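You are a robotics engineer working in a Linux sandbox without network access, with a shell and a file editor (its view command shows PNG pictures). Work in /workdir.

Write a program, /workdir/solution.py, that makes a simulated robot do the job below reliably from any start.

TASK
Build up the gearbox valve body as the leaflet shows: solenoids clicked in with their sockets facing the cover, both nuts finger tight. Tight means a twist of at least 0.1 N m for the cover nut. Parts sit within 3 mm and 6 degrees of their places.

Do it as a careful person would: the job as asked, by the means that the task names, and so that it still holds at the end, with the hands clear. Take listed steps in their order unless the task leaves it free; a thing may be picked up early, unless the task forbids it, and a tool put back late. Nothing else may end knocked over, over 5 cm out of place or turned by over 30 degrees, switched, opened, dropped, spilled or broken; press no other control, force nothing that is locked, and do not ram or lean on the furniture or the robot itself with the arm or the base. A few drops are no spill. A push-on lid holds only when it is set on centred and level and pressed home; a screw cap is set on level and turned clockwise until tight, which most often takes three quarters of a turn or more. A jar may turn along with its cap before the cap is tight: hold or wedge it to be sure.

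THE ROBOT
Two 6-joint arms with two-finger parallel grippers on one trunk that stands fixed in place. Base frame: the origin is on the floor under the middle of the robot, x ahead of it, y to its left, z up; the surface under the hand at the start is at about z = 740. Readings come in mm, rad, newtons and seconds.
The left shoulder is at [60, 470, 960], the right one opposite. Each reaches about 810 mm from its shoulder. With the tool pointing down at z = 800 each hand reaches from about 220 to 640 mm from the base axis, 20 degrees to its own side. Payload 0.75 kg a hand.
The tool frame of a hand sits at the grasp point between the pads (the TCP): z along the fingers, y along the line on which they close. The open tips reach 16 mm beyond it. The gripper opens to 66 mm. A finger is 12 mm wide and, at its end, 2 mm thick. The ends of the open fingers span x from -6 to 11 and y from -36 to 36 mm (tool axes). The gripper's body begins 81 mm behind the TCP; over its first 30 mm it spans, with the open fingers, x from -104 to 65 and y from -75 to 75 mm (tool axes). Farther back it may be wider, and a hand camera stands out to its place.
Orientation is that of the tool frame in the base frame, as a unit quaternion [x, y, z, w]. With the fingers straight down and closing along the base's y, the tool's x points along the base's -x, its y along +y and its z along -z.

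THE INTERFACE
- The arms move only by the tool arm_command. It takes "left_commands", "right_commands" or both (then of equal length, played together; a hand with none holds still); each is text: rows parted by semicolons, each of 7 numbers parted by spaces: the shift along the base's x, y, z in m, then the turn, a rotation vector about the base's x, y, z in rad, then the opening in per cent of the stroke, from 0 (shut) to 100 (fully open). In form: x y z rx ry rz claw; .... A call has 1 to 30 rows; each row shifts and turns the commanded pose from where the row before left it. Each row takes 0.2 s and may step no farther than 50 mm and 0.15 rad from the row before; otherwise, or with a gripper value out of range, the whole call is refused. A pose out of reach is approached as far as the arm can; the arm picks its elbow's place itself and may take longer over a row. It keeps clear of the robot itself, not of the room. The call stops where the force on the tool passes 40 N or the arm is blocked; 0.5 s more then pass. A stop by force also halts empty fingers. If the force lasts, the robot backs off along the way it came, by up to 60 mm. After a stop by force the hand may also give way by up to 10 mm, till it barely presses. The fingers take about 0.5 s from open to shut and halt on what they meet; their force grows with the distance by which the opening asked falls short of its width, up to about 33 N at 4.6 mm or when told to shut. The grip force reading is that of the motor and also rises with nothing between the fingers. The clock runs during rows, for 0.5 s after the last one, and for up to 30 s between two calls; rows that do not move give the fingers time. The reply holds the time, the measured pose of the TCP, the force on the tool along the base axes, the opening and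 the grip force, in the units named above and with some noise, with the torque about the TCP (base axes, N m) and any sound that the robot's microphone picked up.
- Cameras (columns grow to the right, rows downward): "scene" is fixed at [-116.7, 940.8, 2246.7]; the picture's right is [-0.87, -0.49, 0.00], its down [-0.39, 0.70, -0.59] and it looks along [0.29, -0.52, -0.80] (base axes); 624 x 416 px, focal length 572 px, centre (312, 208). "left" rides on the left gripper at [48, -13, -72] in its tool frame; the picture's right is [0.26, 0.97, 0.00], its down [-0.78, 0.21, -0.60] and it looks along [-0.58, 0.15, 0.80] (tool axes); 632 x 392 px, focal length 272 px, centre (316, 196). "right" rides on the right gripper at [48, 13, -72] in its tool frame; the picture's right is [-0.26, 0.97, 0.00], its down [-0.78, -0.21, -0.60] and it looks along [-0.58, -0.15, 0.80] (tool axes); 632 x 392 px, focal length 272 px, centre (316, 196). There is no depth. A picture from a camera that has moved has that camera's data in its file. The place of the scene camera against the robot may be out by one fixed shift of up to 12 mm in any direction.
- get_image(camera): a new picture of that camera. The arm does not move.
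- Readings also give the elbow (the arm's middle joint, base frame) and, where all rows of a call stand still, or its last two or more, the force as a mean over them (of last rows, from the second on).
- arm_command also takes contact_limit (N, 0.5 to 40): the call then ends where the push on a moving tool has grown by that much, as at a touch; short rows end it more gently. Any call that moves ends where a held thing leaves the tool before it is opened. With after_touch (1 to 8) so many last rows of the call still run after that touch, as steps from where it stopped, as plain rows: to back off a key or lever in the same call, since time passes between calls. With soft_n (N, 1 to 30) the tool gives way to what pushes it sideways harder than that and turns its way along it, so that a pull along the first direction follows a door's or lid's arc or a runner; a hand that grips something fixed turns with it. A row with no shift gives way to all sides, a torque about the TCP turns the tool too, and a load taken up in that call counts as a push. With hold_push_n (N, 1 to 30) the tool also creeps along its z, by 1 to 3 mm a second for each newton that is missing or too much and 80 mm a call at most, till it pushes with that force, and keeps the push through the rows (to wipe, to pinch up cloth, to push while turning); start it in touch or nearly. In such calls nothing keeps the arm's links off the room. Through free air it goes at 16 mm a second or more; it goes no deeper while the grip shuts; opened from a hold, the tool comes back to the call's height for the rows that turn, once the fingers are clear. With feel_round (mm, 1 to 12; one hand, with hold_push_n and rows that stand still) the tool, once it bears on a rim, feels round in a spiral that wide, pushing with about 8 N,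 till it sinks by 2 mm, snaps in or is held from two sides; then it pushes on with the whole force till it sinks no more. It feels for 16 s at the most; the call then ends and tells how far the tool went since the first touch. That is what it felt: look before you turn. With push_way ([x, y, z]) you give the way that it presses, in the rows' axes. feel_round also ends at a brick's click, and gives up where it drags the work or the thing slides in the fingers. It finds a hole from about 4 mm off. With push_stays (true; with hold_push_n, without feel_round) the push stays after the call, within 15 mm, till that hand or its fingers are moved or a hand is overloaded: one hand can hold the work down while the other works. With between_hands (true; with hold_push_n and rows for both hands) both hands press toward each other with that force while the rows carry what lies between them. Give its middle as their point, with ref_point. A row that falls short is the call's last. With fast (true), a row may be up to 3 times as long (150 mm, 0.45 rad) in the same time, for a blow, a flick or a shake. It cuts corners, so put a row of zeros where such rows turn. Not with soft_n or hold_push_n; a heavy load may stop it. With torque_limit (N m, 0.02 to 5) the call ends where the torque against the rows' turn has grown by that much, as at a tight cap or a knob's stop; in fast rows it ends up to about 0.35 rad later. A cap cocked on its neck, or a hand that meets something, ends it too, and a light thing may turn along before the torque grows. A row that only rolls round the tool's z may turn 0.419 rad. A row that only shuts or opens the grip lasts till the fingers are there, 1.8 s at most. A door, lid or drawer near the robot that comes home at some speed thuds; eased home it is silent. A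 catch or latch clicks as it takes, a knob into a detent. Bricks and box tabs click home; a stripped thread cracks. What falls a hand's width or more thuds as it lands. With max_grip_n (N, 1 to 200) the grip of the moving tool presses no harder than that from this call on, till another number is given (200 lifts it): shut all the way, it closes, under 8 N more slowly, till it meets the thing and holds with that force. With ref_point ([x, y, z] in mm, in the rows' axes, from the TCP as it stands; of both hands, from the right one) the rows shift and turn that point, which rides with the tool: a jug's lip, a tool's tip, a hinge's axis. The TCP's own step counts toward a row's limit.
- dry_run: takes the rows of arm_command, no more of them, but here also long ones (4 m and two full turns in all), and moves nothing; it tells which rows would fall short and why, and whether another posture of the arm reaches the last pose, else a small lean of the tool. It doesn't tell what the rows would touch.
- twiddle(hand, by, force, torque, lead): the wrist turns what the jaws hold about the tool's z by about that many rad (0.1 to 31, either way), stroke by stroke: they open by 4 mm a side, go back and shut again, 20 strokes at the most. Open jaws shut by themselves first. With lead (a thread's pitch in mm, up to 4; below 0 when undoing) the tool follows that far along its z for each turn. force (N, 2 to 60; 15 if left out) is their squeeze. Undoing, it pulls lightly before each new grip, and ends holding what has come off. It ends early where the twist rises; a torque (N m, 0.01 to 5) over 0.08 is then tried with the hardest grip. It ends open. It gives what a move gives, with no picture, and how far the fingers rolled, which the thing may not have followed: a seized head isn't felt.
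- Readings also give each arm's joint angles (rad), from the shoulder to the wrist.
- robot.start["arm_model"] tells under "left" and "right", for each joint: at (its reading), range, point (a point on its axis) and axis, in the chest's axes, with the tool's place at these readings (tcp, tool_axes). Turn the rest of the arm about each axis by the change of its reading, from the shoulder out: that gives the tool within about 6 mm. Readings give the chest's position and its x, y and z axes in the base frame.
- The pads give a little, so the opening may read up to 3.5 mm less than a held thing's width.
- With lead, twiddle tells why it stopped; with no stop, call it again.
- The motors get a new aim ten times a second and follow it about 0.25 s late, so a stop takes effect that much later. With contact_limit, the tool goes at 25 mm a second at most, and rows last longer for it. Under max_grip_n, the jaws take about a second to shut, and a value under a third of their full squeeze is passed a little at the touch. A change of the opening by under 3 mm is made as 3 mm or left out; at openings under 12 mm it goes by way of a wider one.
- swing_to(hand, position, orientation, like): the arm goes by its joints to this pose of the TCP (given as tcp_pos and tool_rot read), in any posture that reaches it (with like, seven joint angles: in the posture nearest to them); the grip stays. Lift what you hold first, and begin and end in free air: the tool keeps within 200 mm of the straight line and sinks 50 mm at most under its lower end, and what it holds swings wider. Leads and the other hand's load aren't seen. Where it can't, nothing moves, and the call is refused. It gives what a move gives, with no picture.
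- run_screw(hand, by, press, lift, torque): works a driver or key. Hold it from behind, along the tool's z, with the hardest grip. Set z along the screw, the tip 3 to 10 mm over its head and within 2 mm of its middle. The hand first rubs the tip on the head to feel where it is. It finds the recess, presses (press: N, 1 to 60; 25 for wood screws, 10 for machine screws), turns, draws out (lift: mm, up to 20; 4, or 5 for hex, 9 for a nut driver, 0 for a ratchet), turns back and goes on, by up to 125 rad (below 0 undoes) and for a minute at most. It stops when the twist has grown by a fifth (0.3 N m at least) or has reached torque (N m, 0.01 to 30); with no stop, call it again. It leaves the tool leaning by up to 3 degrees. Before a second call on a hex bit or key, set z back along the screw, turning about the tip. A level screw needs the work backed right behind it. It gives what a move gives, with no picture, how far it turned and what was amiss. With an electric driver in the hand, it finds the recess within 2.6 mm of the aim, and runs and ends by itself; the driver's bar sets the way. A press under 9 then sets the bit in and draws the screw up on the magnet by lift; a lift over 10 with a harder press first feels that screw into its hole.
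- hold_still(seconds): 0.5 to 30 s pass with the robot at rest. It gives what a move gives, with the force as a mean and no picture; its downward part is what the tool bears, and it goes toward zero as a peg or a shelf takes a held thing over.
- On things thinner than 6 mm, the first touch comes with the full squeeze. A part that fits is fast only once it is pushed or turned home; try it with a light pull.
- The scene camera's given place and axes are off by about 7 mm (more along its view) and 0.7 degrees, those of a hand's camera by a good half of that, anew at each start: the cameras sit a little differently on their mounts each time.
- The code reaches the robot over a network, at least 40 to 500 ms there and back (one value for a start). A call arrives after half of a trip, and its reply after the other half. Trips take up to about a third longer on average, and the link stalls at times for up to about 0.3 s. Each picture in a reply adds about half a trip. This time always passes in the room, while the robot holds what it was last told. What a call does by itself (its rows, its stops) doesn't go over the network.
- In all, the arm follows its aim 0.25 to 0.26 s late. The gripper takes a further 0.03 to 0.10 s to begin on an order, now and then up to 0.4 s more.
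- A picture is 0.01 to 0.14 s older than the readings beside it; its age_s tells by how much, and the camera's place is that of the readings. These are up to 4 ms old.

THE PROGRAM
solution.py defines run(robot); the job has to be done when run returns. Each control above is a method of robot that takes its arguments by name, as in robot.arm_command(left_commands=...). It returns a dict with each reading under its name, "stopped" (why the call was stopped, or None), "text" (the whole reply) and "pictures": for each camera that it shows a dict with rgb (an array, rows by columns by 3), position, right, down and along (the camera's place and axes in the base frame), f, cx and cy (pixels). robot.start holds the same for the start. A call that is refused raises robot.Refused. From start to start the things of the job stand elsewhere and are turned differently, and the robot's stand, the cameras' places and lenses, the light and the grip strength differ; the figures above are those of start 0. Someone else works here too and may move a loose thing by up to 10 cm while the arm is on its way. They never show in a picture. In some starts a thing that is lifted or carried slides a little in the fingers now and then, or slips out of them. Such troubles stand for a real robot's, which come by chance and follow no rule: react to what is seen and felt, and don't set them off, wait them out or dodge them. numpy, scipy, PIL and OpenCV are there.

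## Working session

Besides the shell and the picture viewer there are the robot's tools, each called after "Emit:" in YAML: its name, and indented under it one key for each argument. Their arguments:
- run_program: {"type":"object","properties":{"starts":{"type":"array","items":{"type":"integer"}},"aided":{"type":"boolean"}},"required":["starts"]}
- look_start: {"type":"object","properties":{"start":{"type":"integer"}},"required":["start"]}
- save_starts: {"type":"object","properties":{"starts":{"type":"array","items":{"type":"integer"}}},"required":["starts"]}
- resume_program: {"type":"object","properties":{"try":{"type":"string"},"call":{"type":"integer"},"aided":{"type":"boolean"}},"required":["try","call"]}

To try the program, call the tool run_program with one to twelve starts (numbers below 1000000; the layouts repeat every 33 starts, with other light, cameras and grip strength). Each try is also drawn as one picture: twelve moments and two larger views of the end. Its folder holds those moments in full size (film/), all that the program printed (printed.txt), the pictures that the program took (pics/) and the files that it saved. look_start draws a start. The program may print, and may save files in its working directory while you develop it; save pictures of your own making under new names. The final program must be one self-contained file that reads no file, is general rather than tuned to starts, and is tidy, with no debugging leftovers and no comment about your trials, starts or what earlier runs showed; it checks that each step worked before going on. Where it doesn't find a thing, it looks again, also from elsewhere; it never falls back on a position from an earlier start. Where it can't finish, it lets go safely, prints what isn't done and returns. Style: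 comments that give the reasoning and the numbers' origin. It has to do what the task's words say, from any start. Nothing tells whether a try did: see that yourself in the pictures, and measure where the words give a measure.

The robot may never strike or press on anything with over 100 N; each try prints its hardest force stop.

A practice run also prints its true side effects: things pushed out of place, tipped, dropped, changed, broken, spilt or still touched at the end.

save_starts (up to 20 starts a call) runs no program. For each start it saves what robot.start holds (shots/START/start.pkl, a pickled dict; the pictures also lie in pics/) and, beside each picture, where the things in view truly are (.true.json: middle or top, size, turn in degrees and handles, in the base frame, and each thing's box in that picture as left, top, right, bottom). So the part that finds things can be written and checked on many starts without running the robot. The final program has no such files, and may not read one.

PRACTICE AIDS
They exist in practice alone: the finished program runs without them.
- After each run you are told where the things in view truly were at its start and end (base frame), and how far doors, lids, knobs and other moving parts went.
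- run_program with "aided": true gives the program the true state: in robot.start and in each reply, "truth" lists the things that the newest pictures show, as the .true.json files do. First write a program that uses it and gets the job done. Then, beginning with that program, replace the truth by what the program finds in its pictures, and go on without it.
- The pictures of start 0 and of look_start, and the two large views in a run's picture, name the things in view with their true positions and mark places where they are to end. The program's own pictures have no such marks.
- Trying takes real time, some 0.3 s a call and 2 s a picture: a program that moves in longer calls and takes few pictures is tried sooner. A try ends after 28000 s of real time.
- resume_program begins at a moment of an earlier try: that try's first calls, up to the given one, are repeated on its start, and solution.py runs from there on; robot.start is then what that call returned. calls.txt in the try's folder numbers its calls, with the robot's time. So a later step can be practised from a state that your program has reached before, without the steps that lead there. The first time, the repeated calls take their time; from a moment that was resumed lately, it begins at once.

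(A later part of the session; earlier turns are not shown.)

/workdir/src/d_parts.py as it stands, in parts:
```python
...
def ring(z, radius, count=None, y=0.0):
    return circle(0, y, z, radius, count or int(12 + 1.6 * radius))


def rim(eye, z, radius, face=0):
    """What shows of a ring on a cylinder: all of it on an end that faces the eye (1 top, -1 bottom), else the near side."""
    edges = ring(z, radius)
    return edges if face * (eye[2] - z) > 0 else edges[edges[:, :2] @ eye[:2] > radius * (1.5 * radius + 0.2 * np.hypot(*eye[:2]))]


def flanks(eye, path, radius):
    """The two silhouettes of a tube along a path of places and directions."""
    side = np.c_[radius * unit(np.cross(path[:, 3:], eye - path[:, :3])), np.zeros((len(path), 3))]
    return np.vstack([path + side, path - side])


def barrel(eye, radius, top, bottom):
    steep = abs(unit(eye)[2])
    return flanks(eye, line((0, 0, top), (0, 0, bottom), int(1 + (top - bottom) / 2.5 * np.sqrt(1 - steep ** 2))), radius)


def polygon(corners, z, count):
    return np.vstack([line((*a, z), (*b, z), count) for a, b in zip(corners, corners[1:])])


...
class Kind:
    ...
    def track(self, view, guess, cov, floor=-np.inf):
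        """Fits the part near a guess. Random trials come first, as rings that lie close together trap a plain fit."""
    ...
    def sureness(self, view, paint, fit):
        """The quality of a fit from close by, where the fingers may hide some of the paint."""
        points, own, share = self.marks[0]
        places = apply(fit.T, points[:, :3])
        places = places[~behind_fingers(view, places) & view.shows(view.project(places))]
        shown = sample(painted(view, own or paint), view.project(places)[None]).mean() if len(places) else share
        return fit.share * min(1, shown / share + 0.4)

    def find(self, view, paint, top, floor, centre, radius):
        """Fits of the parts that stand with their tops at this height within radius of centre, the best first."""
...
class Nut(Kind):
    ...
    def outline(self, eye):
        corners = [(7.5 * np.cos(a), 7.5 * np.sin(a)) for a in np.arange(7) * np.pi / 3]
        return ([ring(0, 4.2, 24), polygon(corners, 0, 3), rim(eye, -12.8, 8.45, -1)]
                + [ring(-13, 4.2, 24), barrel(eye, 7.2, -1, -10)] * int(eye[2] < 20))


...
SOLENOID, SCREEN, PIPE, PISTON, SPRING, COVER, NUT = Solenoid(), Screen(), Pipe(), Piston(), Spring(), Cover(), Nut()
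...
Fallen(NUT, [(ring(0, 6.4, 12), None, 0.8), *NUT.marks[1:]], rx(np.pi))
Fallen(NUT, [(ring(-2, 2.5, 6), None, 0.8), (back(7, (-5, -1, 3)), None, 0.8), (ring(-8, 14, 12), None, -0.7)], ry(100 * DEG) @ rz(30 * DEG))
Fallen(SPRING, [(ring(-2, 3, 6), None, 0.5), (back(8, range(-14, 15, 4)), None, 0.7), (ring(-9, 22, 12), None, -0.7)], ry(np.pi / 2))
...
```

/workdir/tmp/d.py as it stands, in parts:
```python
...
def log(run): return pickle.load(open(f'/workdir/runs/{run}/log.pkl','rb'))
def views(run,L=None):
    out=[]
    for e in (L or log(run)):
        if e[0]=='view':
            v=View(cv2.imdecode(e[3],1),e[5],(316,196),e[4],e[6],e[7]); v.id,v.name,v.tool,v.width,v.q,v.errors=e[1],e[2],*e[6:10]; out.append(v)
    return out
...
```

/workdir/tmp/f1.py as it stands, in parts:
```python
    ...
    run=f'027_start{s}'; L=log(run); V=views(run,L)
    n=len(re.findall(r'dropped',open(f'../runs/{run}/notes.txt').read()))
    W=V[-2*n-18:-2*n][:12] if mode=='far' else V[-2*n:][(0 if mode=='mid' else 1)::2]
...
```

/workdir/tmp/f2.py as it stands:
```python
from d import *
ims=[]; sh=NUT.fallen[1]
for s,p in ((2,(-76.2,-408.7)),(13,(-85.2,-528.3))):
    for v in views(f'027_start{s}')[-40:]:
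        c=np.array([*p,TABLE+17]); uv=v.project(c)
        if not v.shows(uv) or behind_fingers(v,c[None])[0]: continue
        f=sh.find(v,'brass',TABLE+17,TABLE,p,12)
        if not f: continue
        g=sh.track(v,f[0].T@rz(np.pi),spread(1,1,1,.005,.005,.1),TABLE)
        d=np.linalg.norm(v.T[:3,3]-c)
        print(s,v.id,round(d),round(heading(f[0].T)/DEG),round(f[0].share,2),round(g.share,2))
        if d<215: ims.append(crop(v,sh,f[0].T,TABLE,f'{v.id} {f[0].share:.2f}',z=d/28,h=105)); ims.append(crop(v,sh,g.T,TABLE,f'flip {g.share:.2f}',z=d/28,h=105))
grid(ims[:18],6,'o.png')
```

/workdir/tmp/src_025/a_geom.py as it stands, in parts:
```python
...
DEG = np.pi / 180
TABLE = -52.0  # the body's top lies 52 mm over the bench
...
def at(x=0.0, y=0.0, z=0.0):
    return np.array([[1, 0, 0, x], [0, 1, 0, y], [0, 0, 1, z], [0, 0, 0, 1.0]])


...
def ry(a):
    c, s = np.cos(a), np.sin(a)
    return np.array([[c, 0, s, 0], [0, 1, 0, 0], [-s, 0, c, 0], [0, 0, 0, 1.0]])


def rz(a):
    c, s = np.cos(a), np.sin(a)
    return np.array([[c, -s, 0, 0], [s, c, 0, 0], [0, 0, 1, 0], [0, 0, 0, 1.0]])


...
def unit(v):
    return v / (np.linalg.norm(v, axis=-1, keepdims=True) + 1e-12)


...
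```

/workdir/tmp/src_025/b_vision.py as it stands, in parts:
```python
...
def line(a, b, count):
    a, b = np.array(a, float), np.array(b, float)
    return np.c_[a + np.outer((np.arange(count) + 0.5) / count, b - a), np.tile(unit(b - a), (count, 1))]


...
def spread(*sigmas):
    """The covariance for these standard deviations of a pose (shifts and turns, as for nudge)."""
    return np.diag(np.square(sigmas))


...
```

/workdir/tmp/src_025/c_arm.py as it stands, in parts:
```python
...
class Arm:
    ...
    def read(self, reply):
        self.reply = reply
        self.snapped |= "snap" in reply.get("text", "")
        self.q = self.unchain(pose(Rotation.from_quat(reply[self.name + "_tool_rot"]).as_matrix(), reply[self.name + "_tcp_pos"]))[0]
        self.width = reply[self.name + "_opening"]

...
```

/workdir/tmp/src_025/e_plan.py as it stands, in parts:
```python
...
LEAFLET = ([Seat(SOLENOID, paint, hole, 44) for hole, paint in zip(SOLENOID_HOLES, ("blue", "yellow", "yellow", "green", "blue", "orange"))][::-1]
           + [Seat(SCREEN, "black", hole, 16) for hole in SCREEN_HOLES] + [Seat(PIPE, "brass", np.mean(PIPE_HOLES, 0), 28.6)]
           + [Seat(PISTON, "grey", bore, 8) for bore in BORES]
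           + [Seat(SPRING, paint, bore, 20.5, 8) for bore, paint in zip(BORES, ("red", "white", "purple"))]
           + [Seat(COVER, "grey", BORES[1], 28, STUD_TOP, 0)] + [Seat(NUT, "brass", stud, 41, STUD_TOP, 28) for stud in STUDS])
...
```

View /workdir/tmp/o.png

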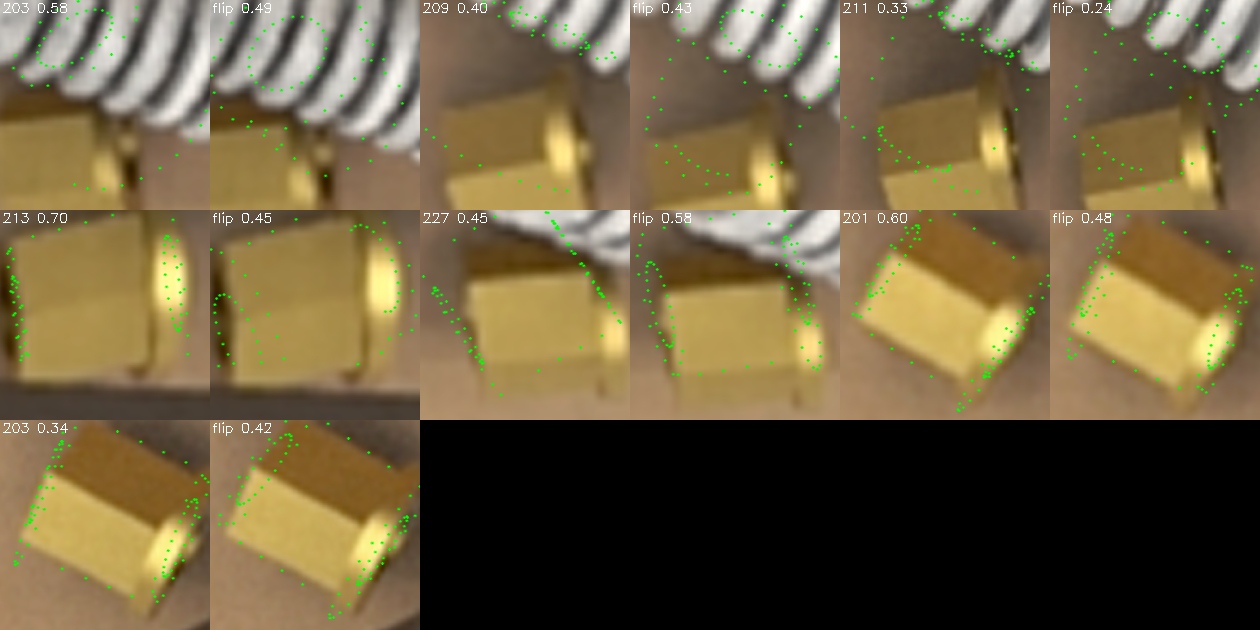

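```bash
cd /workdir/src; python3 - <<'E'
s=open('d_parts.py').read()
s=s.replace('''        return ([ring(0, 4.2, 24), polygon(corners, 0, 3), rim(eye, -12.8, 8.45, -1)]
                + [ring(-13, 4.2, 24), barrel(eye, 7.2, -1, -10)] * int(eye[2] < 20))
''','''        slope = unit(eye)[2]
        if slope > 0.55:
            return [ring(0, 4.2, 24), polygon(corners, 0, 3), rim(eye, -12.8, 8.45)]
        side = [flanks(eye, line((0, 0, -0.5), (0, 0, -10), 8), 7.1), rim(eye, 0, 7.1), rim(eye, -10.5, 8), rim(eye, -13, 8.45, -int(slope < -0.3))]
        return side[3 * int(slope < -0.8):] + [ring(0 if slope > 0 else -13, 4.2, 24)] * int(abs(slope) > 0.3)
''')
s=s.replace("ry(100 * DEG) @ rz(30 * DEG))","ry(97 * DEG))")
open('d_parts.py','w').write(s)
E
cd ../tmp; export OMP_NUM_THREADS=1; python3 f2.py & python3 f1.py nut far 1 2 6 13 > o1.txt; wait; cat o1.txt
```

```text
2 165 370 -174 0.6 0.51
2 167 310 -92 0.72 0.64
2 169 267 174 0.48 0.45
2 177 382 157 0.75 0.77
2 179 325 -97 0.58 0.74
2 181 284 -79 0.84 0.5
2 189 421 -93 0.68 0.7
2 191 370 79 0.65 0.59
2 193 336 -75 0.77 0.51
2 201 224 -33 0.48 0.67
2 203 171 177 0.54 0.44
2 209 185 -94 0.59 0.43
2 211 125 -82 0.6 0.51
2 213 198 -75 0.84 0.53
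2 225 246 -171 0.56 0.5
2 227 197 -24 0.47 0.49
13 159 331 -34 0.68 0.74
13 161 290 -124 0.87 0.74
13 169 429 -136 0.7 0.68
13 171 376 -137 0.6 0.53
13 173 342 -124 0.89 0.51
13 201 193 -123 0.91 0.65
13 203 138 -122 0.89 0.54
1 time/view 0.25903695821762085
   0 [  12.24 -443.62  -39.04] score [2.49 1.19 1.25] best [1.0, 0.67, 0.68]
   1 [ -23.7  -431.8   -39.24] score [1.76 1.03 0.53] best [1.0, 0.64, 0.62]
   2 [ -35.86 -431.23  -34.9 ] score [0.   0.   0.96] best [0.0, 0.0, 0.58]
   3 [ -80.1  -308.22  -35.25] score [0.   0.   0.47] best [0.0, 0.0, 0.56]
   4 [ -54.88 -421.27  -33.69] score [0.  0.  0.3] best [0.0, 0.0, 0.46]
2 time/view 0.21984746058781943
   5 [ -12.74 -354.19  -39.07] score [1.04 2.75 1.58] best [0.6, 1.0, 0.73]
   6 [ -76.8  -407.29  -35.08] score [0.   0.   1.23] best [0.0, 0.0, 0.94]
6 time/view 0.2094613512357076
   7 [ -95.62 -478.38  -38.74] score [1.31 2.51 1.09] best [0.72, 1.0, 0.7]
   8 [  65.73 -475.81  -39.08] score [2.14 3.21 1.77] best [0.88, 1.0, 0.74]
   9 [ -12.56 -229.28  -34.71] score [0.   0.   1.06] best [0.0, 0.0, 0.63]
   10 [  41.81 -434.31  -34.79] score [0.   0.   0.85] best [0.0, 0.0, 0.56]
13 time/view 0.22824857632319132
   11 [  -2.48 -363.94  -38.87] score [3.63 1.23 1.44] best [1.0, 0.65, 0.69]
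   12 [ -84.73 -526.02  -34.92] score [0.   0.   2.24] best [0.0, 0.0, 0.88]
   13 [ -26.94 -347.32  -35.15] score [0.   0.   1.21] best [0.0, 0.0, 0.64]
   14 [ -97.83 -337.46  -34.88] score [0.   0.   0.39] best [0.0, 0.0, 0.56]
   15 [-114.49 -300.82  -34.77] score [0.   0.   0.43] best [0.0, 0.0, 0.46]
```

View /workdir/tmp/o.png

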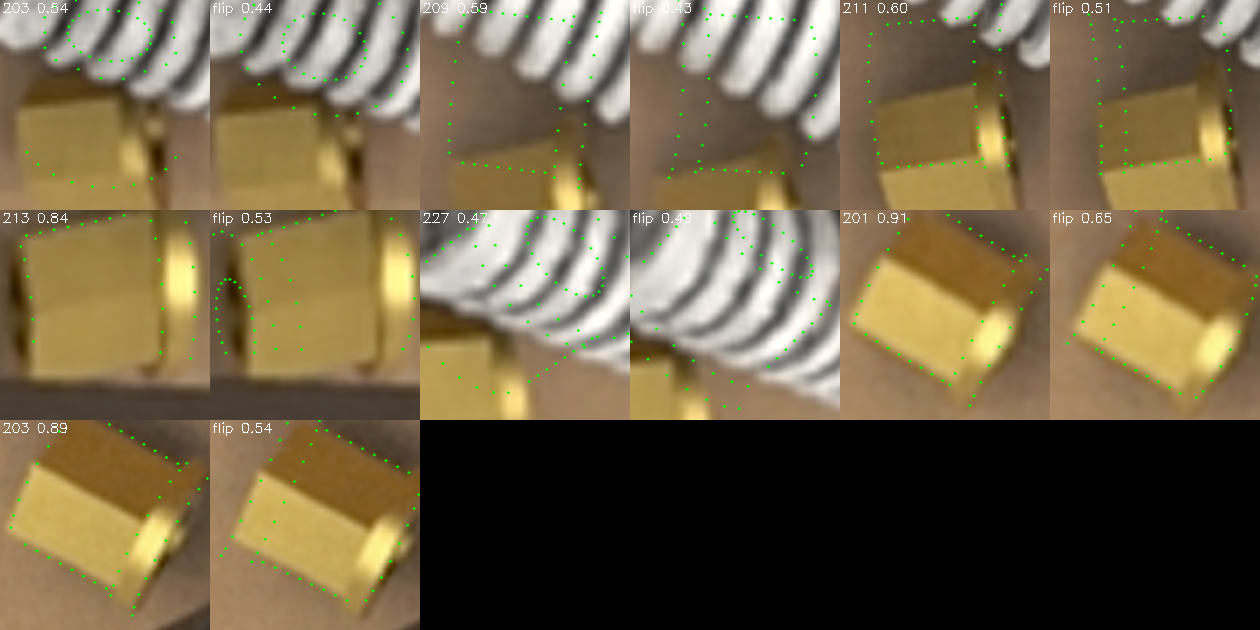

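```bash
cd /workdir/src; sed -i 's/        if slope > 0.55:/        if slope > 0.3:/; s/ + \[ring(0 if slope > 0 else -13, 4.2, 24)\] \* int(abs(slope) > 0.3)/ + [ring(-13, 4.2, 24)] * int(slope < -0.3)/' d_parts.py; cd ../tmp; export OMP_NUM_THREADS=1; cat > s11.py <<'E'
import re,glob,sys,collections,numpy as np
np.set_printoptions(suppress=True,linewidth=200,precision=1)
R=collections.defaultdict(list)
for f in sorted(glob.glob('/workdir/runs/%s*/notes.txt'%sys.argv[1])):
    kind=None; tamp=None; last=None
    for l in open(f):
        if re.match(r'(solenoid|screen|pipe|piston|spring|cover|nut) ',l): kind=l.split()[0]; tamp=None
        v=re.findall(r'\[(.*?)\]',l)
        if l.startswith('  tamp'): tamp=float(l.split()[1])
        if l.startswith('    press'): last=float(v[0].split()[2])
        if l.startswith('    misfit'):
            z=float(v[0].split()[2]); sure=float(l.split()[4])
            R[kind,'after tamp' if tamp is not None else 'first'].append((z,last,sure))
for k,v in sorted(R.items()):
    v=np.array(v,float); print(k,len(v),'vision z',np.percentile(v[:,0],[0,10,50,90,100]),'press z',np.nanpercentile(v[:,1],[0,10,50,90,100]),'sure',np.percentile(v[:,2],[0,10,50])*100)
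E
python3 s11.py 025; cat > f3.py <<'E'
from d import *
import re
# upright against inverted at the close look; empty seats
R=collections.defaultdict(list)
for run in ('025_start1','025_start13','025_start17','025_start22','025_start23'):
    V={v.id:v for v in views(run)}; kind=None; done=[]
    for l in open(f'../runs/{run}/notes.txt'):
        m=re.match(r'(solenoid|screen|pipe|piston|spring|cover|nut) (\w+) \w+ (stop)? *\[(.*?)\]',l)
        if m: kind=m.group(1); place=np.array(m.group(4).split(),float); paint=m.group(2)
        if l.startswith('    misfit'):
            v=V[int(l.split()[1])]
            seat=min((s for s in LEAFLET if s.kind.name==kind),key=lambda s:np.hypot(*(s.T[:2,3]-place))); done.append(seat)
            for s in LEAFLET:
                if s.kind.name==kind and (s is seat or s not in done and np.hypot(*(s.T[:2,3]-place))<45):
                    f=s.kind.track(v,at(z=6)@s.T,spread(.6,.6,8,.02,.02,.06),s.floor)
                    R[kind,s is seat].append((s.kind.sureness(v,s.paint,f),f.T[2,3]-s.T[2,3]))
for k,v in sorted(R.items()):
    v=np.array(v); print(k,len(v),'sure',np.percentile(v[:,0],[0,10,50,90,100]),'z',np.percentile(v[:,1],[0,10,50,90,100]))
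for K,paint in ((PISTON,'grey'),(NUT,'brass')):
  for run in ('025_start1','025_start13','025_start17'):
    L=log(run); B=[e for e in L if e[0]=='bench'][0][1]; V=[v for v in views(run,L) if v.name=='right'][8:14]
    for n,p,T,fl in B:
        if n==K.name:
            print(run,n,[round(float(sum(max([f.quality-.3 for f in sh.find(v,paint,TABLE+sh.height,TABLE,T[:2,3],14) if f.quality>.42]+[0]) for v in V)),2) for sh in (K,*K.fallen)])
E
python3 f3.py
```

```text
('cover', 'first') 10 vision z [0.  0.1 0.3 0.5 0.7] press z [-0.5 -0.5 -0.2  0.1  0.1] sure [64.  67.6 73.5]
('nut', 'first') 20 vision z [-1.6 -0.9 -0.4  0.3  0.5] press z [-0.5 -0.5 -0.2  0.1  0.1] sure [90.  92.9 98. ]
('pipe', 'after tamp') 1 vision z [-7.2 -7.2 -7.2 -7.2 -7.2] press z [-1. -1. -1. -1. -1.] sure [83. 83. 83.]
('pipe', 'first') 11 vision z [-1.  -0.5  0.4  1.   1.4] press z [-1.6 -1.4 -0.3  0.3  0.9] sure [83. 84. 89.]
('piston', 'after tamp') 32 vision z [-2.4 -0.7  0.1  0.6  0.7] press z [-4.9 -0.9  0.1  0.6  0.7] sure [91. 94. 97.]
('piston', 'first') 32 vision z [3.7 4.5 5.2 6.7 7.2] press z [-2.2 -1.4 -0.8 -0.4  0.2] sure [81.  84.3 92.5]
('screen', 'first') 22 vision z [-1.4 -1.3 -0.6 -0.   0.5] press z [-1.2 -1.  -0.5  0.2  0.8] sure [81.  82.2 87. ]
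('solenoid', 'first') 66 vision z [-1.9 -1.   0.2  1.3  2. ] press z [-1.9 -1.2 -0.5  0.1  0.6] sure [39. 70. 78.]
('spring', 'after tamp') 2 vision z [2.  2.1 2.7 3.4 3.5] press z [0.8 0.8 0.9 1.  1. ] sure [67.  67.4 69. ]
('spring', 'first') 30 vision z [-2.  -0.9  0.5  1.2  1.7] press z [-0.3  0.8  2.1  3.4  4.4] sure [49.  61.5 76.5]
('cover', True) 5 sure [0.64 0.65 0.72 0.79 0.84] z [0.06 0.13 0.24 0.49 0.53]
('nut', True) 10 sure [0.81 0.84 0.93 0.98 0.98] z [-0.92 -0.91 -0.37  0.25  0.56]
('pipe', True) 5 sure [0.84 0.85 0.87 0.9  0.91] z [-1.12 -0.81  0.18  0.73  0.87]
('piston', False) 20 sure [0.   0.   0.   0.18 0.21] z [-10.22  -9.43  -8.64  -3.62  27.41]
('piston', True) 30 sure [0.84 0.87 0.96 0.99 1.  ] z [-0.94 -0.56  2.29  5.76  6.97]
('screen', False) 5 sure [0.   0.   0.13 0.24 0.27] z [-16.38 -16.2  -14.1  -11.88 -10.71]
('screen', True) 10 sure [0.81 0.81 0.88 0.93 0.95] z [-1.54 -1.41 -0.39 -0.03  0.16]
('solenoid', False) 25 sure [0.03 0.04 0.06 0.1  0.11] z [-5.5   5.39 14.53 27.33 32.69]
('solenoid', True) 30 sure [0.15 0.67 0.77 0.86 0.91] z [-2.15 -1.07  0.19  1.56 19.15]
('spring', False) 10 sure [0.   0.   0.   0.13 0.27] z [1.15 2.01 6.   6.   6.  ]
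('spring', True) 16 sure [0.58 0.63 0.76 0.81 0.88] z [-0.79 -0.32  0.86  1.34  4.18]
025_start1 piston [0.96, 0.26, 0.24]
025_start1 piston [0.9, 0.26, 0.0]
025_start1 piston [1.01, 0.45, 0.36]
025_start13 piston [1.77, 0.52, 0.0]
025_start13 piston [1.62, 0.52, 0.13]
025_start13 piston [1.13, 0.52, 0.0]
025_start17 piston [1.88, 0.36, 0.0]
025_start17 piston [1.81, 0.38, 0.0]
025_start17 piston [1.17, 0.25, 0.0]
025_start1 nut [1.56, 0.75, 0.92]
025_start1 nut [1.43, 0.85, 0.85]
025_start13 nut [1.82, 0.56, 1.33]
025_start13 nut [1.54, 0.73, 0.95]
025_start17 nut [1.85, 0.83, 0.66]
025_start17 nut [1.17, 0.53, 0.78]
```

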